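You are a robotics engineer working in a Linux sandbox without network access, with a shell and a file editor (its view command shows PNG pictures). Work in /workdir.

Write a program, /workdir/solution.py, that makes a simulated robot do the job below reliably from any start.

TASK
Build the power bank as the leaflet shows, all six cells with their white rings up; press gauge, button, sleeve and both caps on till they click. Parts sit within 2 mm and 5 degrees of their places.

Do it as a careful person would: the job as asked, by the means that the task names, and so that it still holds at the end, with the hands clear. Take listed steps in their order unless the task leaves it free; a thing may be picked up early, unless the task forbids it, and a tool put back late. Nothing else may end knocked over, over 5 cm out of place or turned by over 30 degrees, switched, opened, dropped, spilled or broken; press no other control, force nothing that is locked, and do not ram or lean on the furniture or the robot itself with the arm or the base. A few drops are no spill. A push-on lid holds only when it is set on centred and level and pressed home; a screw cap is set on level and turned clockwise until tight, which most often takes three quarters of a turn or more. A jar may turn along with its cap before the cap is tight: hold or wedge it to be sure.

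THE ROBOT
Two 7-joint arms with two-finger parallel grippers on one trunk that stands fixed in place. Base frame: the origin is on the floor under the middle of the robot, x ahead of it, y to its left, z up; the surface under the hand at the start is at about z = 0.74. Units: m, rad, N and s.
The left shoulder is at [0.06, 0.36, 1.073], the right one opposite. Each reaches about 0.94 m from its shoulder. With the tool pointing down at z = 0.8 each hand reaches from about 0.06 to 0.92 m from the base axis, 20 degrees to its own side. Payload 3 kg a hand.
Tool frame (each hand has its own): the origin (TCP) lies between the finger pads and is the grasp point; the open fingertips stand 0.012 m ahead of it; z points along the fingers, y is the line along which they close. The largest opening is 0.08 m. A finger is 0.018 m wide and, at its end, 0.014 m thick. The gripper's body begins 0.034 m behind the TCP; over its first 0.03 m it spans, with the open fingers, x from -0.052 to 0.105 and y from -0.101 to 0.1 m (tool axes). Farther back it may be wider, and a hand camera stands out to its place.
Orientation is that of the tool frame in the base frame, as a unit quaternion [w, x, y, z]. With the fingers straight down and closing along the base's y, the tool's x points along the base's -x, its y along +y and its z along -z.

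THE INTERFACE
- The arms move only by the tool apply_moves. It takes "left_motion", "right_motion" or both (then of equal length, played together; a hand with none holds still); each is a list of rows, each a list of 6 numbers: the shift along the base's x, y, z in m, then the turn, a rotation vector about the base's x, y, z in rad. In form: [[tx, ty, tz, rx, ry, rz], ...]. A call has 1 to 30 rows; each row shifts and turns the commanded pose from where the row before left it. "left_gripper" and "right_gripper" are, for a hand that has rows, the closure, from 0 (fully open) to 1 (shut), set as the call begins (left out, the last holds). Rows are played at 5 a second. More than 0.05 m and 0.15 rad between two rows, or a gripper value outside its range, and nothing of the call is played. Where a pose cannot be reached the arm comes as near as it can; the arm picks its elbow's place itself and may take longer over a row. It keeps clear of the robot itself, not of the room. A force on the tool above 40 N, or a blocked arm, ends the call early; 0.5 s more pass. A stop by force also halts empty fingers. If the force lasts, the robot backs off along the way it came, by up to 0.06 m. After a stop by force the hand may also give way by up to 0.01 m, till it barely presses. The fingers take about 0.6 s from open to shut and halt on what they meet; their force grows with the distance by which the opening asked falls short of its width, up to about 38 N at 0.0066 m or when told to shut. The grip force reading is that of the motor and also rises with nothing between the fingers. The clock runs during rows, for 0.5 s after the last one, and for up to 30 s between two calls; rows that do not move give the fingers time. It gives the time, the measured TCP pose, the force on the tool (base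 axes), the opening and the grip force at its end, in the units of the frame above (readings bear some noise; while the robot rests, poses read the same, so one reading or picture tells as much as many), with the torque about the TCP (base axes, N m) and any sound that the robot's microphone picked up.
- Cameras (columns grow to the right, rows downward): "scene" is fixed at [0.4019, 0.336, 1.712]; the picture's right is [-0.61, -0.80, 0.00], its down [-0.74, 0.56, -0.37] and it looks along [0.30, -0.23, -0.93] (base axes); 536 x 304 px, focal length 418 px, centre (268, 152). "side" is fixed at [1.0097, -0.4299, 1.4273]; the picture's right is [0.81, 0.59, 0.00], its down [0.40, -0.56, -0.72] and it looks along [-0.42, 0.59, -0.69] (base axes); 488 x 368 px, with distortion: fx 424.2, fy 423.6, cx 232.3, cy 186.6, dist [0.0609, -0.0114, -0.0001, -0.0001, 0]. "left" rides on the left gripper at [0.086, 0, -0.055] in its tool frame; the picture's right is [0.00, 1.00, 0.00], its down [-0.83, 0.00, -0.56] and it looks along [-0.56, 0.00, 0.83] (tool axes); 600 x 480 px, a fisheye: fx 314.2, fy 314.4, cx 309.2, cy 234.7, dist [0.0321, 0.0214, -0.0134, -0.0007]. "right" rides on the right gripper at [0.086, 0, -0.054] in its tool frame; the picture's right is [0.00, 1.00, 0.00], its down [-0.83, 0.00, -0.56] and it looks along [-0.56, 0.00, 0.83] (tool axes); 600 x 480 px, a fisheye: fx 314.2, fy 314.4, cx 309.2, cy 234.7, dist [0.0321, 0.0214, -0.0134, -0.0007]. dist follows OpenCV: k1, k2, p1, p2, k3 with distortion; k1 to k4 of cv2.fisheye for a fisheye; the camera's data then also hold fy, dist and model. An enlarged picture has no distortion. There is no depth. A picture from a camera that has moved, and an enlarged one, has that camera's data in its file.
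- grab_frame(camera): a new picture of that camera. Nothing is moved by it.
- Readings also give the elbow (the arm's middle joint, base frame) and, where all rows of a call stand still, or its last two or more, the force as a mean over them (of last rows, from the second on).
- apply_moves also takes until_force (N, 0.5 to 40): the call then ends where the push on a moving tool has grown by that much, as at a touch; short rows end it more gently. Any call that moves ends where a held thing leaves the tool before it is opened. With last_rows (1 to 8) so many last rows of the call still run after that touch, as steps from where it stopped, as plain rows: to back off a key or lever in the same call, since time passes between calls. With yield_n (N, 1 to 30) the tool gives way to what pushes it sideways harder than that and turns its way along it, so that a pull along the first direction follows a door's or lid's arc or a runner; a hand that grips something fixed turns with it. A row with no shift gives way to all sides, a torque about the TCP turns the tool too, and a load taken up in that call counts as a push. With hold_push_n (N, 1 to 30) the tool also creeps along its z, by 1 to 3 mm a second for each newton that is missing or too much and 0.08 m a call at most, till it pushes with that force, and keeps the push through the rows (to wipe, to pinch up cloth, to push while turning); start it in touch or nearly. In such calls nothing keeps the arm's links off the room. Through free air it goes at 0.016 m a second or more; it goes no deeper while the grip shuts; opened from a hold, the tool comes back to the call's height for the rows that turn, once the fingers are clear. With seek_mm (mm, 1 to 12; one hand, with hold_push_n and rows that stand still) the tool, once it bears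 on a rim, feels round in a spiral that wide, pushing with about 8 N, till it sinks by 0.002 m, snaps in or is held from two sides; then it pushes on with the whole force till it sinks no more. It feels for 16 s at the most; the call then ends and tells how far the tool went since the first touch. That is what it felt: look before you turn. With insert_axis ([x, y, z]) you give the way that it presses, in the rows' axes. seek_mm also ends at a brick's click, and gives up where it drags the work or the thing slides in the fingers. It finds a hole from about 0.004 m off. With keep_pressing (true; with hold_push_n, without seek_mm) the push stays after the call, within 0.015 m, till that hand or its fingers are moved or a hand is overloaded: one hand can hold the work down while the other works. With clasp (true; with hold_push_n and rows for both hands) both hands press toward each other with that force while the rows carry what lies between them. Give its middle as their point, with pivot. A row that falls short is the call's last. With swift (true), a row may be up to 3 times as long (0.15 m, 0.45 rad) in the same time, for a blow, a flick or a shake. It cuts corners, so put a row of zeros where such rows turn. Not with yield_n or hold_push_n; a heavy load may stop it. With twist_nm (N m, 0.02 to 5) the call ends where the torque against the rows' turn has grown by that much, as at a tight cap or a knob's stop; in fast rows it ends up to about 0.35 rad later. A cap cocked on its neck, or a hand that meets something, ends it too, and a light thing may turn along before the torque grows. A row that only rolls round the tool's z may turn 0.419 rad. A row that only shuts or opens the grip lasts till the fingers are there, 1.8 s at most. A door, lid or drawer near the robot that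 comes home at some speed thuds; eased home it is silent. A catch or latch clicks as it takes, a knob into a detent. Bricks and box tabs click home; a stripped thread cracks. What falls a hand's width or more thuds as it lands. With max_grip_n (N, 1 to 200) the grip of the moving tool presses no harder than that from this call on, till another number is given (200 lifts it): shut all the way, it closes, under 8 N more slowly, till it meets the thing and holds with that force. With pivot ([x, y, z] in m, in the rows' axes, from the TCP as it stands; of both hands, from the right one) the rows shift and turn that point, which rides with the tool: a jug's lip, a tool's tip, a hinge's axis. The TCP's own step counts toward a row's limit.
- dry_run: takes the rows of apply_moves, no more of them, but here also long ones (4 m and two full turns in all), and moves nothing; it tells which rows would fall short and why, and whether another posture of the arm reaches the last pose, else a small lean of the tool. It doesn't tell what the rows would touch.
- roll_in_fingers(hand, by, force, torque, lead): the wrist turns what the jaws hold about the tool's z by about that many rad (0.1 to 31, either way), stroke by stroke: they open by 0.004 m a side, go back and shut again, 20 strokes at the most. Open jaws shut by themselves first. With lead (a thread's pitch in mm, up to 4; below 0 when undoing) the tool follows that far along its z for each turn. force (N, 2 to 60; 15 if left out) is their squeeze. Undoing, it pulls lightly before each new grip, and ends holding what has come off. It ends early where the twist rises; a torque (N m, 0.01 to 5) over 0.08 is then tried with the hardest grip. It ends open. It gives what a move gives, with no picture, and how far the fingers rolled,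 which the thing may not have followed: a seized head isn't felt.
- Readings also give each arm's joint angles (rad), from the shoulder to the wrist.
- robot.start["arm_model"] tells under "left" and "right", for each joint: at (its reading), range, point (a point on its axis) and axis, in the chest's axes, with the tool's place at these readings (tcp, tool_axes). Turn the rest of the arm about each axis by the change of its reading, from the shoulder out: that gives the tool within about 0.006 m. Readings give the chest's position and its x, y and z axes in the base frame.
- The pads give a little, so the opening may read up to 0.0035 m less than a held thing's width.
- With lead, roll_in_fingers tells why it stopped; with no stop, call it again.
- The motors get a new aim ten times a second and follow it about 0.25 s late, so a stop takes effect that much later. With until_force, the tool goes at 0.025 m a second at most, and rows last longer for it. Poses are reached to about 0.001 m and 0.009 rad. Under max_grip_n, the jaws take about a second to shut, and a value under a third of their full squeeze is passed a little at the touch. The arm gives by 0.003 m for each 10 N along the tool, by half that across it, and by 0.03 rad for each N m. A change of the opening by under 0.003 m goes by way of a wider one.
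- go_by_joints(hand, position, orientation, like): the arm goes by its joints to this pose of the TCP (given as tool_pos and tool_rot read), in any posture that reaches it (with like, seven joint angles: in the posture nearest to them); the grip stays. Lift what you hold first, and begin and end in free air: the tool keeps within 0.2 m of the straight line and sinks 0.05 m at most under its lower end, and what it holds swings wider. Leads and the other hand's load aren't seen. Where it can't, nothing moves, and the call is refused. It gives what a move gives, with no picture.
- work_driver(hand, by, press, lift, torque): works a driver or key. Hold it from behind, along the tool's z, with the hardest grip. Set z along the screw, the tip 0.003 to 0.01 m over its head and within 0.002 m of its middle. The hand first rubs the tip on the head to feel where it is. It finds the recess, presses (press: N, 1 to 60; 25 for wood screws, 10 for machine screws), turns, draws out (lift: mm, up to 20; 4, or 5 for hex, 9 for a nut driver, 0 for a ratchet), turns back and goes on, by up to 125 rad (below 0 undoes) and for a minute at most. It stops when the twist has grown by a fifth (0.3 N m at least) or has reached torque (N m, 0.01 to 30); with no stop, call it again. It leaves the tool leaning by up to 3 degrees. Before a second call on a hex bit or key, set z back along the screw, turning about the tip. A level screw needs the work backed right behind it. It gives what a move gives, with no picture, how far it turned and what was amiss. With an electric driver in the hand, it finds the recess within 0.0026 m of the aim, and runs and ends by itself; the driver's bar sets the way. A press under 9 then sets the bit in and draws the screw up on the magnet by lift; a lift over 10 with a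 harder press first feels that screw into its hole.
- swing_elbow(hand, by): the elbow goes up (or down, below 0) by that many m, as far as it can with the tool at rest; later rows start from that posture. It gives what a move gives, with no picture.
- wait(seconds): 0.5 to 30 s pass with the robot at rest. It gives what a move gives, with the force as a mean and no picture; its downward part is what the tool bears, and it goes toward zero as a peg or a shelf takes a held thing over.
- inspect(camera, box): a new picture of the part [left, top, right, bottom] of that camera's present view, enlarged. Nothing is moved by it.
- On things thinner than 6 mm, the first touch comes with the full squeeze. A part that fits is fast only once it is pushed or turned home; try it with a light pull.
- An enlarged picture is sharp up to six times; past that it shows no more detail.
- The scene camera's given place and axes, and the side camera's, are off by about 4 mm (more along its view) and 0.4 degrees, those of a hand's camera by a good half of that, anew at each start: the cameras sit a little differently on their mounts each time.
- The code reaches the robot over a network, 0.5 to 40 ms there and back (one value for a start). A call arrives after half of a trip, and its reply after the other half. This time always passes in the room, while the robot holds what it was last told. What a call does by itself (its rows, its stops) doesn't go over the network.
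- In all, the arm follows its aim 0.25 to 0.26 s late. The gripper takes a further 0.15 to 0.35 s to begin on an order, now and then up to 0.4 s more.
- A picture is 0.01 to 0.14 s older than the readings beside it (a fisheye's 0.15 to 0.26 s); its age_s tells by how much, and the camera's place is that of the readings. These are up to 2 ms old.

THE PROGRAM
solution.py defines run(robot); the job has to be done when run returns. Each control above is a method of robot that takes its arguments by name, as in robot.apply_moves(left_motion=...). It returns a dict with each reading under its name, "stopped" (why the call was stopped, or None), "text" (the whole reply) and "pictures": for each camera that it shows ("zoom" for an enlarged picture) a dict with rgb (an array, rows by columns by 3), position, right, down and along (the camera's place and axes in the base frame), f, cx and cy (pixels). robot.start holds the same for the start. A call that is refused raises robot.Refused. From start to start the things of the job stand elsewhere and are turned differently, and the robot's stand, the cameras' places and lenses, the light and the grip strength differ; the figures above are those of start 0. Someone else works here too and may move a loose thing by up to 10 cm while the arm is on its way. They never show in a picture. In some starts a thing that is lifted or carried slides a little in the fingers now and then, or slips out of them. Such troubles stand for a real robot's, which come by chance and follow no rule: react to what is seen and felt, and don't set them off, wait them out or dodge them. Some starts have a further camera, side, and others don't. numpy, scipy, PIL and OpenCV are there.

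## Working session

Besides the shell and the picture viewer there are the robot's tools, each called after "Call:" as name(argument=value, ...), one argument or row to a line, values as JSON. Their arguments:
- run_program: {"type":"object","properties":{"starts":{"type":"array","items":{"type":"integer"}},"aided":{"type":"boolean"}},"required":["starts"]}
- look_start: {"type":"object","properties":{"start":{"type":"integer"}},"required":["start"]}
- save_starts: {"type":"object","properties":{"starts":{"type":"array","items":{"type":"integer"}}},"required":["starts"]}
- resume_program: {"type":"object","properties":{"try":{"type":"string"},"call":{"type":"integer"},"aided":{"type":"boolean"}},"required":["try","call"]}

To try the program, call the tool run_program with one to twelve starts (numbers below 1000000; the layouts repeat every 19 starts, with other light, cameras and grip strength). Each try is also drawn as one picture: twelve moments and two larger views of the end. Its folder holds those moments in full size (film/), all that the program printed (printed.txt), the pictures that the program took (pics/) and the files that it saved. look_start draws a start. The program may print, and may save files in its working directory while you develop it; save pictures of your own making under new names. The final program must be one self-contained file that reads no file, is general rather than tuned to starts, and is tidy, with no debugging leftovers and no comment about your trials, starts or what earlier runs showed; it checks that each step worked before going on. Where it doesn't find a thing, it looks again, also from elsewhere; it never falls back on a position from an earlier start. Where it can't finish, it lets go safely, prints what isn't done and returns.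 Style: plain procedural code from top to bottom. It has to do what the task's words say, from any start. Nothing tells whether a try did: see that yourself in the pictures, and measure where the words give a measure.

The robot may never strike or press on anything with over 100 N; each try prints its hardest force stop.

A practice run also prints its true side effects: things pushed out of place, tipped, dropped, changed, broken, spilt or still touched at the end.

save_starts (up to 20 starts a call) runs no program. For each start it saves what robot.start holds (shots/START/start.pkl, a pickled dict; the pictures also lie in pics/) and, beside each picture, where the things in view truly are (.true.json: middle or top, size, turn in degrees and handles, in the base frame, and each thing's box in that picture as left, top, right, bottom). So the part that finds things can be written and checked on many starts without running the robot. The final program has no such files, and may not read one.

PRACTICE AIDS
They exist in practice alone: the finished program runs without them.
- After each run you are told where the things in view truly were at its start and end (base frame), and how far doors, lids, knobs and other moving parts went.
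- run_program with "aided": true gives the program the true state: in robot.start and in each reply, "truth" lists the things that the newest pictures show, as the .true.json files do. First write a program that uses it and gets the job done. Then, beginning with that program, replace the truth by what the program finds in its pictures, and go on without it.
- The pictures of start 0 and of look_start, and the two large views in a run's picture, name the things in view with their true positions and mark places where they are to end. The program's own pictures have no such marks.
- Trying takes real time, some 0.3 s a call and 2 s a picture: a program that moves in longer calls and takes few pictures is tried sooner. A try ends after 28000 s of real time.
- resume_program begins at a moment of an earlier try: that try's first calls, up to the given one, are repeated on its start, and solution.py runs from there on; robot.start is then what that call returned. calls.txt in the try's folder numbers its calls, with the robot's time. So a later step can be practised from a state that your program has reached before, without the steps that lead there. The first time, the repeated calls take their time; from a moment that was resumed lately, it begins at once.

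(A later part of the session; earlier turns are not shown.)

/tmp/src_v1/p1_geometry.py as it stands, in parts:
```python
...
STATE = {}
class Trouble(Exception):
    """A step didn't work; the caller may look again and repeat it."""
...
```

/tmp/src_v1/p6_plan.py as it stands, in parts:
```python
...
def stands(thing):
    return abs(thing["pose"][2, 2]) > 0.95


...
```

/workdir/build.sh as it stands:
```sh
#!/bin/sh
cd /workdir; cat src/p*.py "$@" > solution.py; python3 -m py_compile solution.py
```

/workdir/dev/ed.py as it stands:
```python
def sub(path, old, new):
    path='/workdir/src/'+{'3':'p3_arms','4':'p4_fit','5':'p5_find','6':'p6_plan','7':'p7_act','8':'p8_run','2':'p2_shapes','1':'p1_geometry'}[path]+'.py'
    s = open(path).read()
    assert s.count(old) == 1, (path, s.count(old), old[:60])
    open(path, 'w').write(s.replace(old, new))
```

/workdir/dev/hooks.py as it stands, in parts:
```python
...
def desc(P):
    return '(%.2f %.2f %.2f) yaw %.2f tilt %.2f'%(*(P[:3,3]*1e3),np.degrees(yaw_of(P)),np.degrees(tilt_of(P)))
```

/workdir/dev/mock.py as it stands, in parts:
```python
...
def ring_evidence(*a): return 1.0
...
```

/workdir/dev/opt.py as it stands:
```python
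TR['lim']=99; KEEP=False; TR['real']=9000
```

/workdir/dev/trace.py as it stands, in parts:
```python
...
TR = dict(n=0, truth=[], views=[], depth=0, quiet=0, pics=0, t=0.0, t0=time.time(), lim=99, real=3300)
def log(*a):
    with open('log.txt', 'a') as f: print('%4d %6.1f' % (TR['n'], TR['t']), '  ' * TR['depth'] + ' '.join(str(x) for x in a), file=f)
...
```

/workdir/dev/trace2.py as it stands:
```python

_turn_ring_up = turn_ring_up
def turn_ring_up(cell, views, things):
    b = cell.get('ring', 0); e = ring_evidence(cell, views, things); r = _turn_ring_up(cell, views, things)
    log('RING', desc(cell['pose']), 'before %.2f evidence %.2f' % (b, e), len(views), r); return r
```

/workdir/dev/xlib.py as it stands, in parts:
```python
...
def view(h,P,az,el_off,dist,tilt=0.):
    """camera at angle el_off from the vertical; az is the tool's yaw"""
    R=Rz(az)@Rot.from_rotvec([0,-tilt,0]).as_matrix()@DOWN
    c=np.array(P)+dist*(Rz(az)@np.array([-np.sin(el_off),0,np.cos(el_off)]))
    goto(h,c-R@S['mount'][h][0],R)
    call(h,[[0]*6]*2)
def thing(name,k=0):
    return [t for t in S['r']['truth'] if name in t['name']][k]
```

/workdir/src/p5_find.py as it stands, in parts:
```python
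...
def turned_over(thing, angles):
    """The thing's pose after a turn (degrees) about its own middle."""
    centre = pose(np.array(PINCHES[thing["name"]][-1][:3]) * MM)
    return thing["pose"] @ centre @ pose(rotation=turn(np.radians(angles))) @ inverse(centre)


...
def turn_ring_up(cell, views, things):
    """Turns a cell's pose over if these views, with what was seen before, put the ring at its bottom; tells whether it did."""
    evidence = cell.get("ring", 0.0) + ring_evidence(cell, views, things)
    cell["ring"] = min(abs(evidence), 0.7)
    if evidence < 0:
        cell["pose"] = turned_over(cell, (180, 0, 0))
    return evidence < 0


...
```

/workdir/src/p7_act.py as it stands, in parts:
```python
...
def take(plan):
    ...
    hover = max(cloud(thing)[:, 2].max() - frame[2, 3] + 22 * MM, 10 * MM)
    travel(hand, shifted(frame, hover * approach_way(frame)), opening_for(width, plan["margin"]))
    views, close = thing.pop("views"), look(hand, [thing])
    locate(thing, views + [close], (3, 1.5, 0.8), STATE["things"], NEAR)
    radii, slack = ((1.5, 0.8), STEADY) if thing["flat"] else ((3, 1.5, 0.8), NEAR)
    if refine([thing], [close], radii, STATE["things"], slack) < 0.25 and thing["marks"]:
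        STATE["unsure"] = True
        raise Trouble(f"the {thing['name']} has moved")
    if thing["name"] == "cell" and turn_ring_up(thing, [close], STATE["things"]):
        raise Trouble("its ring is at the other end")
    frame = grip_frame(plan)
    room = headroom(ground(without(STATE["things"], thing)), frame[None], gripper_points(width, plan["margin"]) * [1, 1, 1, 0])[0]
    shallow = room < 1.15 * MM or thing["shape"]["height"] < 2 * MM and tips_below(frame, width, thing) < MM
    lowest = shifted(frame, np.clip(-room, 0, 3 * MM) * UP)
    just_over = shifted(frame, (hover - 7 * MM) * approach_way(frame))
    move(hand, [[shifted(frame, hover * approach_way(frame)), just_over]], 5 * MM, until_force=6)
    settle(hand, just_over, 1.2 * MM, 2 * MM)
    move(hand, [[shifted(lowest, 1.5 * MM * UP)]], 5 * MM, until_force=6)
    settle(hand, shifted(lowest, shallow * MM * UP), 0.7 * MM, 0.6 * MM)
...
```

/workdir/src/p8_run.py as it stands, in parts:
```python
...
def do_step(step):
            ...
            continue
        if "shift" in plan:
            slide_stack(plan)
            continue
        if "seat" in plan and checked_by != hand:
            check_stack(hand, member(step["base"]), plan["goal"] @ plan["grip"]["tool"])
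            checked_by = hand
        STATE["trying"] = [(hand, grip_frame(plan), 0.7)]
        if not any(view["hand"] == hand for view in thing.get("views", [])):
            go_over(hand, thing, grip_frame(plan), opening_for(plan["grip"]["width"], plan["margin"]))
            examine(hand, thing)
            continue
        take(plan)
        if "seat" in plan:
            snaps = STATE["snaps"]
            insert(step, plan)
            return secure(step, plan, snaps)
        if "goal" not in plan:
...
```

```bash
cd /workdir; cat > /tmp/e.py <<'EOF'
exec(open('/workdir/dev/ed.py').read())
sub('7', '''    if thing["name"] == "cell" and turn_ring_up(thing, [close], STATE["things"]):
        raise Trouble("its ring is at the other end")
''', '')
sub('5', '''    """Turns a cell's pose over if these views, with what was seen before, put the ring at its bottom; tells whether it did."""
''', '''    """Turns a cell's pose over if these views, with what was seen before, put the ring at its bottom."""
''')
sub('5', '''        cell["pose"] = turned_over(cell, (180, 0, 0))
    return evidence < 0
''', '''        cell["pose"] = turned_over(cell, (180, 0, 0))
''')
sub('8', '''        if not any(view["hand"] == hand for view in thing.get("views", [])):
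''', '''        ring_unseen = "seat" in plan and thing["name"] == "cell" and thing.get("ring", 0.0) < 0.5
        if ring_unseen or not any(view["hand"] == hand for view in thing.get("views", [])):
''')
EOF
python3 /tmp/e.py; grep -n "turn_ring_up" -A6 dev/trace*.py | head -30
cat > dev/exp_ring.py <<'EOF'

_turn2 = turn_ring_up
def turn_ring_up(cell, views, things):
    if not TR.get('forced') and abs(cell['pose'][2, 2]) < 0.8:
        cell['force'] = True
        if cell['pose'][2, 2] > 0.3: cell['pose'] = turned_over(cell, (180, 0, 0))
    if cell.get('force') and stands(cell): cell['force'] = False; TR['forced'] = True; cell['ring'] = 0.7
    if cell.get('force'):
        log('RING forced', desc(cell['pose']), 'evidence %.2f' % ring_evidence(cell, views, things), len(views)); return False
    return _turn2(cell, views, things)
_steps2 = leaflet_steps
def leaflet_steps():
    return _steps2()[:4]
EOF
./build.sh dev/hooks.py dev/trace.py dev/trace2.py dev/opt.py dev/exp_ring.py; grep -n "def next_transfer" -A45 src/p6*
```

```text
dev/trace2.py:2:_turn_ring_up = turn_ring_up
dev/trace2.py:3:def turn_ring_up(cell, views, things):
dev/trace2.py:4:    b = cell.get('ring', 0); e = ring_evidence(cell, views, things); r = _turn_ring_up(cell, views, things)
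dev/trace2.py-5-    log('RING', desc(cell['pose']), 'before %.2f evidence %.2f' % (b, e), len(views), r); return r
427:def next_transfer(step, targets):
428-    """The next transfer for a step: of one of the targets, or else of a thing that is in the way; or None.
429-
430-    Failing that, the targets or the stack are just moved apart. As a last resort, the fingers may go closer to the stack,
431-    and the targets are taken to lie a little higher than they seem to.
432-    """
433-    for thing in loose_things():
434-        if is_round(thing) and not stands(thing):
435-            thing["pose"] = thing["pose"] @ pose(rotation=yawed(np.arctan2(thing["pose"][2, 1], thing["pose"][2, 0])))
436-        if thing["name"] == "sleeve" and thing["pose"][2, 2] < -0.5:
437-            thing["pose"] = turned_over(thing, (180, 0, 0))
438-    plan = plan_among(step, targets, STATE["things"]) or clearing(step, targets)
439-    if plan or not all("views" in thing for thing in targets):
440-        return plan
441-    plan = snatching(targets) or making_room(targets)
442-    for berth, rise in ((BERTH / 2, 0), (0, 0), (0, 1.2 * MM), (0, 1.2 * MM)):
443-        if not plan:
444-            STATE["berth"] = berth
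445-            for thing in targets:
446-                thing["pose"] = shifted(thing["pose"], rise * UP)
447-            plan = plan_among(step, targets, STATE["things"]) or snatching(targets)
448-    STATE["berth"] = BERTH
449-    return plan
```

Call:
run_program(
  starts=[95002],
  aided=true,
)

```text
start 95002: the program ran to its end; ended at 252 s after 194 calls; force stops 0; side effects: none; picture: runs/043_start95002/film.png
truly, at the start (base frame, m): case foot middle [0.779, 0.15, 0.745], turned -85.0 degrees; green contact board middle [0.785, 0.255, 0.755], turned -90.0 degrees; grey cell spacer middle [0.785, 0.332, 0.751], turned -90.0 degrees; red cell spacer middle [0.771, 0.42, 0.753], turned -137.0 degrees; round cell middle [0.693, 0.125, 0.772], turned -117.0 degrees; round cell middle [0.616, 0.478, 0.772], turned 15.0 degrees; round cell middle [0.87, 0.287, 0.77], turned -89.0 degrees; round cell middle [0.583, 0.226, 0.777], turned -101.0 degrees; round cell middle [0.795, 0.492, 0.772], turned 33.0 degrees; round cell middle [0.655, 0.334, 0.777], turned -95.0 degrees; yellow contact board middle [0.635, 0.045, 0.755], turned -90.0 degrees; blue power board middle [0.717, 0.229, 0.751], turned -1.0 degrees; charge gauge middle [0.838, -0.106, 0.75], turned 170.0 degrees; orange button middle [0.566, -0.016, 0.745], turned 91.0 degrees; case sleeve middle [0.734, -0.015, 0.785], turned -32.0 degrees; top cap middle [0.704, -0.201, 0.744], turned -78.0 degrees
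truly, at the end (base frame, m): case foot middle [0.646, -0.097, 0.75], turned -16.0 degrees; green contact board middle [0.646, -0.097, 0.75], turned 164.0 degrees; grey cell spacer middle [0.646, -0.097, 0.756], turned 164.0 degrees; red cell spacer middle [0.771, 0.42, 0.753], turned -136.0 degrees; round cell middle [0.693, 0.125, 0.772], turned -117.0 degrees; round cell middle [0.616, 0.478, 0.772], turned 15.0 degrees; round cell middle [0.87, 0.287, 0.77], turned -89.0 degrees; round cell middle [0.583, 0.226, 0.777], turned -101.0 degrees; round cell middle [0.795, 0.492, 0.772], turned 33.0 degrees; round cell middle [0.636, -0.094, 0.784], turned -109.0 degrees; yellow contact board middle [0.635, 0.045, 0.755], turned -90.0 degrees; blue power board middle [0.717, 0.229, 0.751], turned -1.0 degrees; charge gauge middle [0.838, -0.106, 0.75], turned 171.0 degrees; orange button middle [0.566, -0.016, 0.745], turned 91.0 degrees; case sleeve middle [0.734, -0.015, 0.785], turned -32.0 degrees; top cap middle [0.704, -0.201, 0.744], turned -78.0 degrees
The power bank is built.
```

```bash
cd /workdir; ls runs | tail -3; grep -E "RING|PLAN|TROUBLE|>>" runs/043_start95002/log.txt | cut -c1-190 | tail -22; cat dev/exp_ring.py; grep -n "ring_unseen" src/p8*
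```

```text
042_start95002
042_start95010
043_start95002
  44   43.2   RING (693.23 125.12 740.00) yaw 0.62 tilt 0.01 before 0.00 evidence 1.65 4 None
  44   43.2   RING (655.39 333.75 744.98) yaw -2.21 tilt 0.00 before 0.00 evidence 1.21 3 None
  44   43.2   RING (795.60 492.27 740.00) yaw 6.90 tilt 0.01 before 0.00 evidence 0.80 8 None
  44   43.2   RING (583.67 225.33 744.94) yaw -9.94 tilt 0.00 before 0.00 evidence 0.80 5 None
  44   43.2   RING (616.54 477.47 740.00) yaw 14.13 tilt 0.01 before 0.00 evidence 1.02 5 None
  44   43.2   RING forced (891.99 287.15 795.15) yaw 93.06 tilt 139.72 evidence -0.00 3
  44   43.2 PLAN foot : foot left stage cost 2.4 from (780.24 150.24 740.00) yaw 95.01 tilt 0.00 to (645.75 -98.25 745.01) yaw 165.00 tilt 0.00 w 48 m 0.006 tool (780.24 150.24 758.00) yaw -
  48   58.6 PLAN foot : foot left stage cost 2.4 from (780.43 150.33 740.00) yaw 94.86 tilt 0.00 to (645.75 -98.25 745.01) yaw 165.00 tilt 0.00 w 48 m 0.006 tool (780.43 150.33 758.00) yaw -
  72   90.8 >> The foot is in place.
  72   90.8 PLAN green : green left seat cost 0.4 from (785.83 255.09 754.02) yaw 90.22 tilt 0.00 to (646.26 -98.00 748.02) yaw -14.96 tilt 0.00 w 44 m 0.006 tool (785.83 255.09 766.52) yaw 
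  78   98.5 PLAN green : green left seat cost 0.4 from (785.43 255.00 754.00) yaw 90.10 tilt 0.01 to (646.23 -98.00 748.03) yaw -14.95 tilt 0.01 w 44 m 0.006 tool (785.44 255.00 766.50) yaw 
 105  133.4 >> The green is in place.
 105  133.4 PLAN grey : grey left seat cost -0.1 from (785.75 332.11 745.02) yaw 90.03 tilt 0.00 to (646.11 -97.97 749.93) yaw -15.05 tilt 0.01 w 44 m 0.006 tool (785.75 332.11 764.02) yaw 0
 111  141.8 PLAN grey : grey left seat cost -0.1 from (785.73 331.85 745.03) yaw 90.13 tilt 0.00 to (646.24 -98.10 749.93) yaw -15.00 tilt 0.02 w 44 m 0.006 tool (785.72 331.85 764.03) yaw 0
 162  204.1 >> The grey is in place.
 162  204.1 PLAN cell : cell left seat cost -0.2 from (655.39 333.75 744.98) yaw -2.21 tilt 0.00 to (635.69 -94.43 751.67) yaw 164.29 tilt 0.02 w 18 m 0.006 tool (655.39 333.75 805.98) yaw -
 168  213.5   RING (655.68 334.04 744.98) yaw -2.21 tilt 0.01 before 0.70 evidence 1.75 1 None
 168  213.5 PLAN cell : cell left seat cost -0.2 from (655.68 334.04 744.98) yaw -2.21 tilt 0.01 to (635.81 -94.61 751.67) yaw 164.27 tilt 0.03 w 18 m 0.006 tool (655.67 334.04 805.98) yaw -
 192  245.5 >> The cell is in place.
 194  251.5 >> The power bank is built.

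_turn2 = turn_ring_up
def turn_ring_up(cell, views, things):
    if not TR.get('forced') and abs(cell['pose'][2, 2]) < 0.8:
        cell['force'] = True
        if cell['pose'][2, 2] > 0.3: cell['pose'] = turned_over(cell, (180, 0, 0))
    if cell.get('force') and stands(cell): cell['force'] = False; TR['forced'] = True; cell['ring'] = 0.7
    if cell.get('force'):
        log('RING forced', desc(cell['pose']), 'evidence %.2f' % ring_evidence(cell, views, things), len(views)); return False
    return _turn2(cell, views, things)
_steps2 = leaflet_steps
def leaflet_steps():
    return _steps2()[:4]
86:        ring_unseen = "seat" in plan and thing["name"] == "cell" and thing.get("ring", 0.0) < 0.5
87:        if ring_unseen or not any(view["hand"] == hand for view in thing.get("views", [])):
```

```bash
cd /workdir; grep -q "_next2" dev/exp_ring.py || cat >> dev/exp_ring.py <<'EOF'
_next2 = next_transfer
def next_transfer(step, targets):
    return _next2(step, [t for t in targets if 'force' in t] or targets)
EOF
./build.sh dev/hooks.py dev/trace.py dev/trace2.py dev/opt.py dev/exp_ring.py; tail -5 solution.py
```

```text
def leaflet_steps():
    return _steps2()[:4]
_next2 = next_transfer
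def next_transfer(step, targets):
    return _next2(step, [t for t in targets if 'force' in t] or targets)
```

Call:
run_program(
  starts=[95002],
  aided=true,
)

```text
start 95002: the program ran to its end; ended at 742 s after 514 calls; force stops 0; side effects: none; picture: runs/044_start95002/film.png
truly, at the start (base frame, m): case foot middle [0.779, 0.15, 0.745], turned -85.0 degrees; green contact board middle [0.785, 0.255, 0.755], turned -90.0 degrees; grey cell spacer middle [0.785, 0.332, 0.751], turned -90.0 degrees; red cell spacer middle [0.771, 0.42, 0.753], turned -137.0 degrees; round cell middle [0.693, 0.125, 0.772], turned -117.0 degrees; round cell middle [0.616, 0.478, 0.772], turned 15.0 degrees; round cell middle [0.87, 0.287, 0.77], turned -89.0 degrees; round cell middle [0.583, 0.226, 0.777], turned -101.0 degrees; round cell middle [0.795, 0.492, 0.772], turned 33.0 degrees; round cell middle [0.655, 0.334, 0.777], turned -95.0 degrees; yellow contact board middle [0.635, 0.045, 0.755], turned -90.0 degrees; blue power board middle [0.717, 0.229, 0.751], turned -1.0 degrees; charge gauge middle [0.838, -0.106, 0.75], turned 170.0 degrees; orange button middle [0.566, -0.016, 0.745], turned 91.0 degrees; case sleeve middle [0.734, -0.015, 0.785], turned -32.0 degrees; top cap middle [0.704, -0.201, 0.744], turned -78.0 degrees
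truly, at the end (base frame, m): case foot middle [0.645, -0.098, 0.75], turned -16.0 degrees; green contact board middle [0.645, -0.098, 0.75], turned 164.0 degrees; grey cell spacer middle [0.646, -0.098, 0.756], turned 164.0 degrees; red cell spacer middle [0.771, 0.42, 0.753], turned -137.0 degrees; round cell middle [0.693, 0.125, 0.772], turned -117.0 degrees; round cell middle [0.704, -0.014, 0.777], turned 132.0 degrees; round cell middle [0.716, -0.069, 0.777], turned -103.0 degrees; round cell middle [0.636, -0.094, 0.784], turned -101.0 degrees; round cell middle [0.795, 0.492, 0.772], turned 33.0 degrees; round cell middle [0.655, 0.334, 0.777], turned -95.0 degrees; yellow contact board middle [0.635, 0.045, 0.755], turned -90.0 degrees; blue power board middle [0.717, 0.229, 0.751], turned -1.0 degrees; charge gauge middle [0.838, -0.106, 0.75], turned 171.0 degrees; orange button middle [0.566, -0.016, 0.745], turned 91.0 degrees; case sleeve middle [0.715, 0.058, 0.785], turned -90.0 degrees; top cap middle [0.704, -0.201, 0.744], turned -78.0 degrees
Trouble with the cell: the cell is not between the fingers.
Trouble with the cell: the cell is not between the fingers.
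The power bank is built.
```

```bash
cd /workdir; grep -E "RING|PLAN|TROUBLE|>>" runs/044_start95002/log.txt | cut -c1-200 | sed -n '14,80p'
```

```text
 154  194.7 PLAN grey : grey left seat cost -0.1 from (785.47 331.69 745.02) yaw 90.10 tilt 0.00 to (645.87 -97.77 750.01) yaw -14.99 tilt 0.05 w 44 m 0.006 tool (785.47 331.69 764.02) yaw 0.10 tilt 0
 183  235.1 >> The grey is in place.
 183  235.1 PLAN cell : cell left stage cost 3.1 from (892.19 287.00 794.84) yaw 0.07 tilt 139.42 to (757.80 124.80 749.07) yaw -135.00 tilt 90.00 w 18 m 0.006 tool (867.42 286.97 778.33) yaw 0.07 til
 189  246.5   RING forced (891.94 287.13 794.64) yaw -0.03 tilt 139.20 evidence 0.00 2
 189  246.5 PLAN cell : cell left stage cost 3.1 from (891.94 287.13 794.64) yaw 0.36 tilt 139.20 to (757.80 124.80 749.07) yaw -135.00 tilt 90.00 w 18 m 0.006 tool (867.10 286.97 778.23) yaw 0.36 til
 207  273.7 PLAN cell : cell left stage cost 5.9 from (758.38 124.68 749.07) yaw -135.00 tilt 90.00 to (647.25 3.75 744.99) yaw -135.00 tilt 0.00 w 18 m 0.003 tool (785.96 155.15 760.29) yaw -137.06 t
 214  281.5   RING forced (755.49 128.38 749.15) yaw -131.68 tilt 90.00 evidence -0.03 2
 214  281.5 PLAN cell : cell left stage cost 4.8 from (755.49 128.38 749.15) yaw -134.85 tilt 90.00 to (647.25 3.75 744.99) yaw -165.00 tilt 0.00 w 18 m 0.006 tool (792.03 167.90 759.92) yaw -136.21 t
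 234  310.0 PLAN cell : cell left seat cost -0.2 from (647.19 3.86 744.99) yaw -165.00 tilt 0.00 to (635.83 -94.33 751.85) yaw 164.51 tilt 0.04 w 18 m 0.006 tool (647.19 3.86 805.99) yaw -30.00 tilt 0
 246  334.9   RING (648.10 3.70 809.80) yaw -63.07 tilt 179.99 before 0.70 evidence -1.27 2 None
 246  334.9 PLAN cell : cell right stage cost 4.5 from (648.10 3.70 809.80) yaw -63.07 tilt 179.99 to (704.25 -144.20 754.08) yaw -90.00 tilt 90.00 w 18 m 0.006 tool (641.28 8.04 803.15) yaw 147.55 ti
 255  352.9   RING (648.12 1.89 809.89) yaw -52.67 tilt 179.99 before 0.57 evidence 0.08 2 None
 255  352.9 PLAN cell : cell right stage cost 4.3 from (648.12 1.89 809.89) yaw -52.67 tilt 179.99 to (704.25 -144.20 754.08) yaw -90.00 tilt 90.00 w 18 m 0.006 tool (642.32 7.52 803.24) yaw 135.89 ti
 279  402.6 PLAN cell : sleeve right stage cost 2.0 from (735.18 -15.28 745.00) yaw 147.77 tilt 0.01 to (716.25 57.75 744.99) yaw 90.00 tilt 0.00 w 52 m 0.006 tool (734.41 -16.51 827.90) yaw 57.77 til
 284  412.8 PLAN cell : sleeve right stage cost 2.0 from (733.69 -14.69 745.00) yaw 148.00 tilt 0.03 to (716.25 57.75 744.99) yaw 90.00 tilt 0.00 w 52 m 0.006 tool (732.96 -15.88 827.90) yaw 57.99 til
 305  442.2 PLAN cell : cell right stage cost 5.9 from (704.46 -144.37 754.08) yaw -90.00 tilt 90.00 to (735.75 -60.75 745.00) yaw -120.00 tilt 0.00 w 18 m 0.003 tool (704.46 -82.89 765.80) yaw 90.00 
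 313  453.6   RING (701.69 -146.54 754.11) yaw -107.65 tilt 90.00 before 0.65 evidence 0.00 2 None
 313  453.6 PLAN cell : cell right stage cost 7.8 from (701.69 -146.54 754.11) yaw -90.22 tilt 90.00 to (735.75 -60.75 745.00) yaw -120.00 tilt 0.00 w 18 m 0.003 tool (704.02 -85.07 765.66) yaw 93.29 
 333  481.9 PLAN cell : cell right seat cost -0.2 from (735.55 -60.45 745.00) yaw -120.00 tilt 0.00 to (636.02 -94.91 751.85) yaw 164.57 tilt 0.03 w 18 m 0.006 tool (735.55 -60.45 806.00) yaw 30.00 ti
 340  491.1   RING (735.17 -61.07 745.00) yaw -120.20 tilt 0.01 before 0.65 evidence 1.80 1 None
 340  491.1 PLAN cell : cell right seat cost -0.2 from (735.17 -61.07 745.00) yaw -120.20 tilt 0.01 to (636.04 -94.66 751.86) yaw 164.31 tilt 0.03 w 18 m 0.006 tool (735.16 -61.06 806.00) yaw 29.80 ti
 352  504.8   TROUBLE in aim the cell is not between the fingers
 352  504.8 >> Trouble with the cell: the cell is not between the fingers.
 393  550.9   RING (655.72 333.69 744.98) yaw -3.44 tilt 0.01 before 0.00 evidence 1.18 3 None
 393  550.9   RING (693.43 125.27 740.00) yaw 7.18 tilt 0.00 before 0.00 evidence 1.26 4 None
 393  550.9   RING (795.67 491.80 740.00) yaw 5.48 tilt 0.00 before 0.00 evidence 0.95 7 None
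 393  550.9   RING (583.73 225.48 744.96) yaw -0.82 tilt 0.00 before 0.00 evidence 0.20 5 None
 393  550.9   RING (616.61 477.28 740.00) yaw -2.26 tilt 0.00 before 0.00 evidence 0.61 5 None
 393  550.9   RING (717.21 -68.81 745.00) yaw -35.56 tilt 0.01 before 0.00 evidence 1.57 8 None
 393  550.9 PLAN cell : cell left seat cost -0.2 from (616.61 477.28 740.00) yaw -2.26 tilt 0.00 to (635.81 -94.65 751.86) yaw 164.14 tilt 0.03 w 18 m 0.006 tool (616.61 477.28 801.00) yaw 12.74 tilt 
 399  568.5   RING (616.43 478.07 740.00) yaw -1.33 tilt 0.01 before 0.61 evidence 1.74 1 None
 399  568.5 PLAN cell : cell left seat cost -0.2 from (616.43 478.07 740.00) yaw -1.33 tilt 0.01 to (635.90 -94.85 751.86) yaw 164.53 tilt 0.03 w 18 m 0.006 tool (616.43 478.07 801.00) yaw 13.67 tilt 
 411  583.3   TROUBLE in aim the cell is not between the fingers
 411  583.3 >> Trouble with the cell: the cell is not between the fingers.
 451  625.8   RING (655.35 333.91 744.98) yaw -0.76 tilt 0.00 before 0.00 evidence 0.77 3 None
 451  625.8   RING (693.30 125.45 740.00) yaw 0.00 tilt 0.00 before 0.00 evidence 1.64 4 None
 451  625.8   RING (583.51 225.56 744.95) yaw -0.78 tilt 0.00 before 0.00 evidence 0.74 6 None
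 451  625.8   RING (717.40 -69.25 745.00) yaw 28.77 tilt 0.00 before 0.00 evidence 1.46 9 None
 451  625.8   RING (795.51 492.25 740.01) yaw -6.98 tilt 0.01 before 0.00 evidence 0.93 9 None
 451  625.8   RING (617.14 363.71 767.09) yaw 8.09 tilt 90.00 before 0.00 evidence 0.00 3 None
 451  625.8 PLAN cell : cell left stage cost 5.0 from (617.14 363.71 767.09) yaw 94.55 tilt 90.00 to (705.75 -14.25 745.00) yaw -150.00 tilt 0.00 w 18 m 0.006 tool (622.02 302.28 778.56) yaw 94.55 til
 458  649.7   RING (617.62 363.05 767.09) yaw 89.22 tilt 90.01 before 0.00 evidence 0.72 2 None
 458  649.7 PLAN cell : cell left stage cost 5.0 from (617.62 363.05 767.09) yaw 94.48 tilt 90.01 to (705.75 -14.25 745.00) yaw -150.00 tilt 0.00 w 18 m 0.006 tool (622.43 301.62 778.56) yaw 94.48 til
 479  682.6 PLAN cell : cell left seat cost -0.2 from (583.51 225.56 744.95) yaw -0.78 tilt 0.00 to (636.25 -94.85 751.86) yaw 164.05 tilt 0.03 w 18 m 0.006 tool (583.51 225.56 805.95) yaw -15.78 tilt
 489  705.5   RING (583.75 225.94 744.95) yaw -0.19 tilt 0.01 before 0.70 evidence 1.74 1 None
 489  705.5 PLAN cell : cell left seat cost -0.2 from (583.75 225.94 744.95) yaw -0.19 tilt 0.01 to (636.04 -94.70 751.87) yaw 164.52 tilt 0.03 w 18 m 0.006 tool (583.74 225.93 805.95) yaw -15.19 tilt
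 513  737.3 >> The cell is in place.
 514  742.0 >> The power bank is built.
```

```bash
cd /workdir; ./build.sh; cp solution.py /tmp/final_v2.py; rm -rf /tmp/src_v2; cp -r src /tmp/src_v2; wc -l solution.py; grep -cE "TR\[|truth|open\(|log\('" solution.py; diff /tmp/final_v1.py solution.py | grep -c '^[<>]'; ls runs | grep -c start190[01][0-9]
```

```text
2431 solution.py
0
40
0
```

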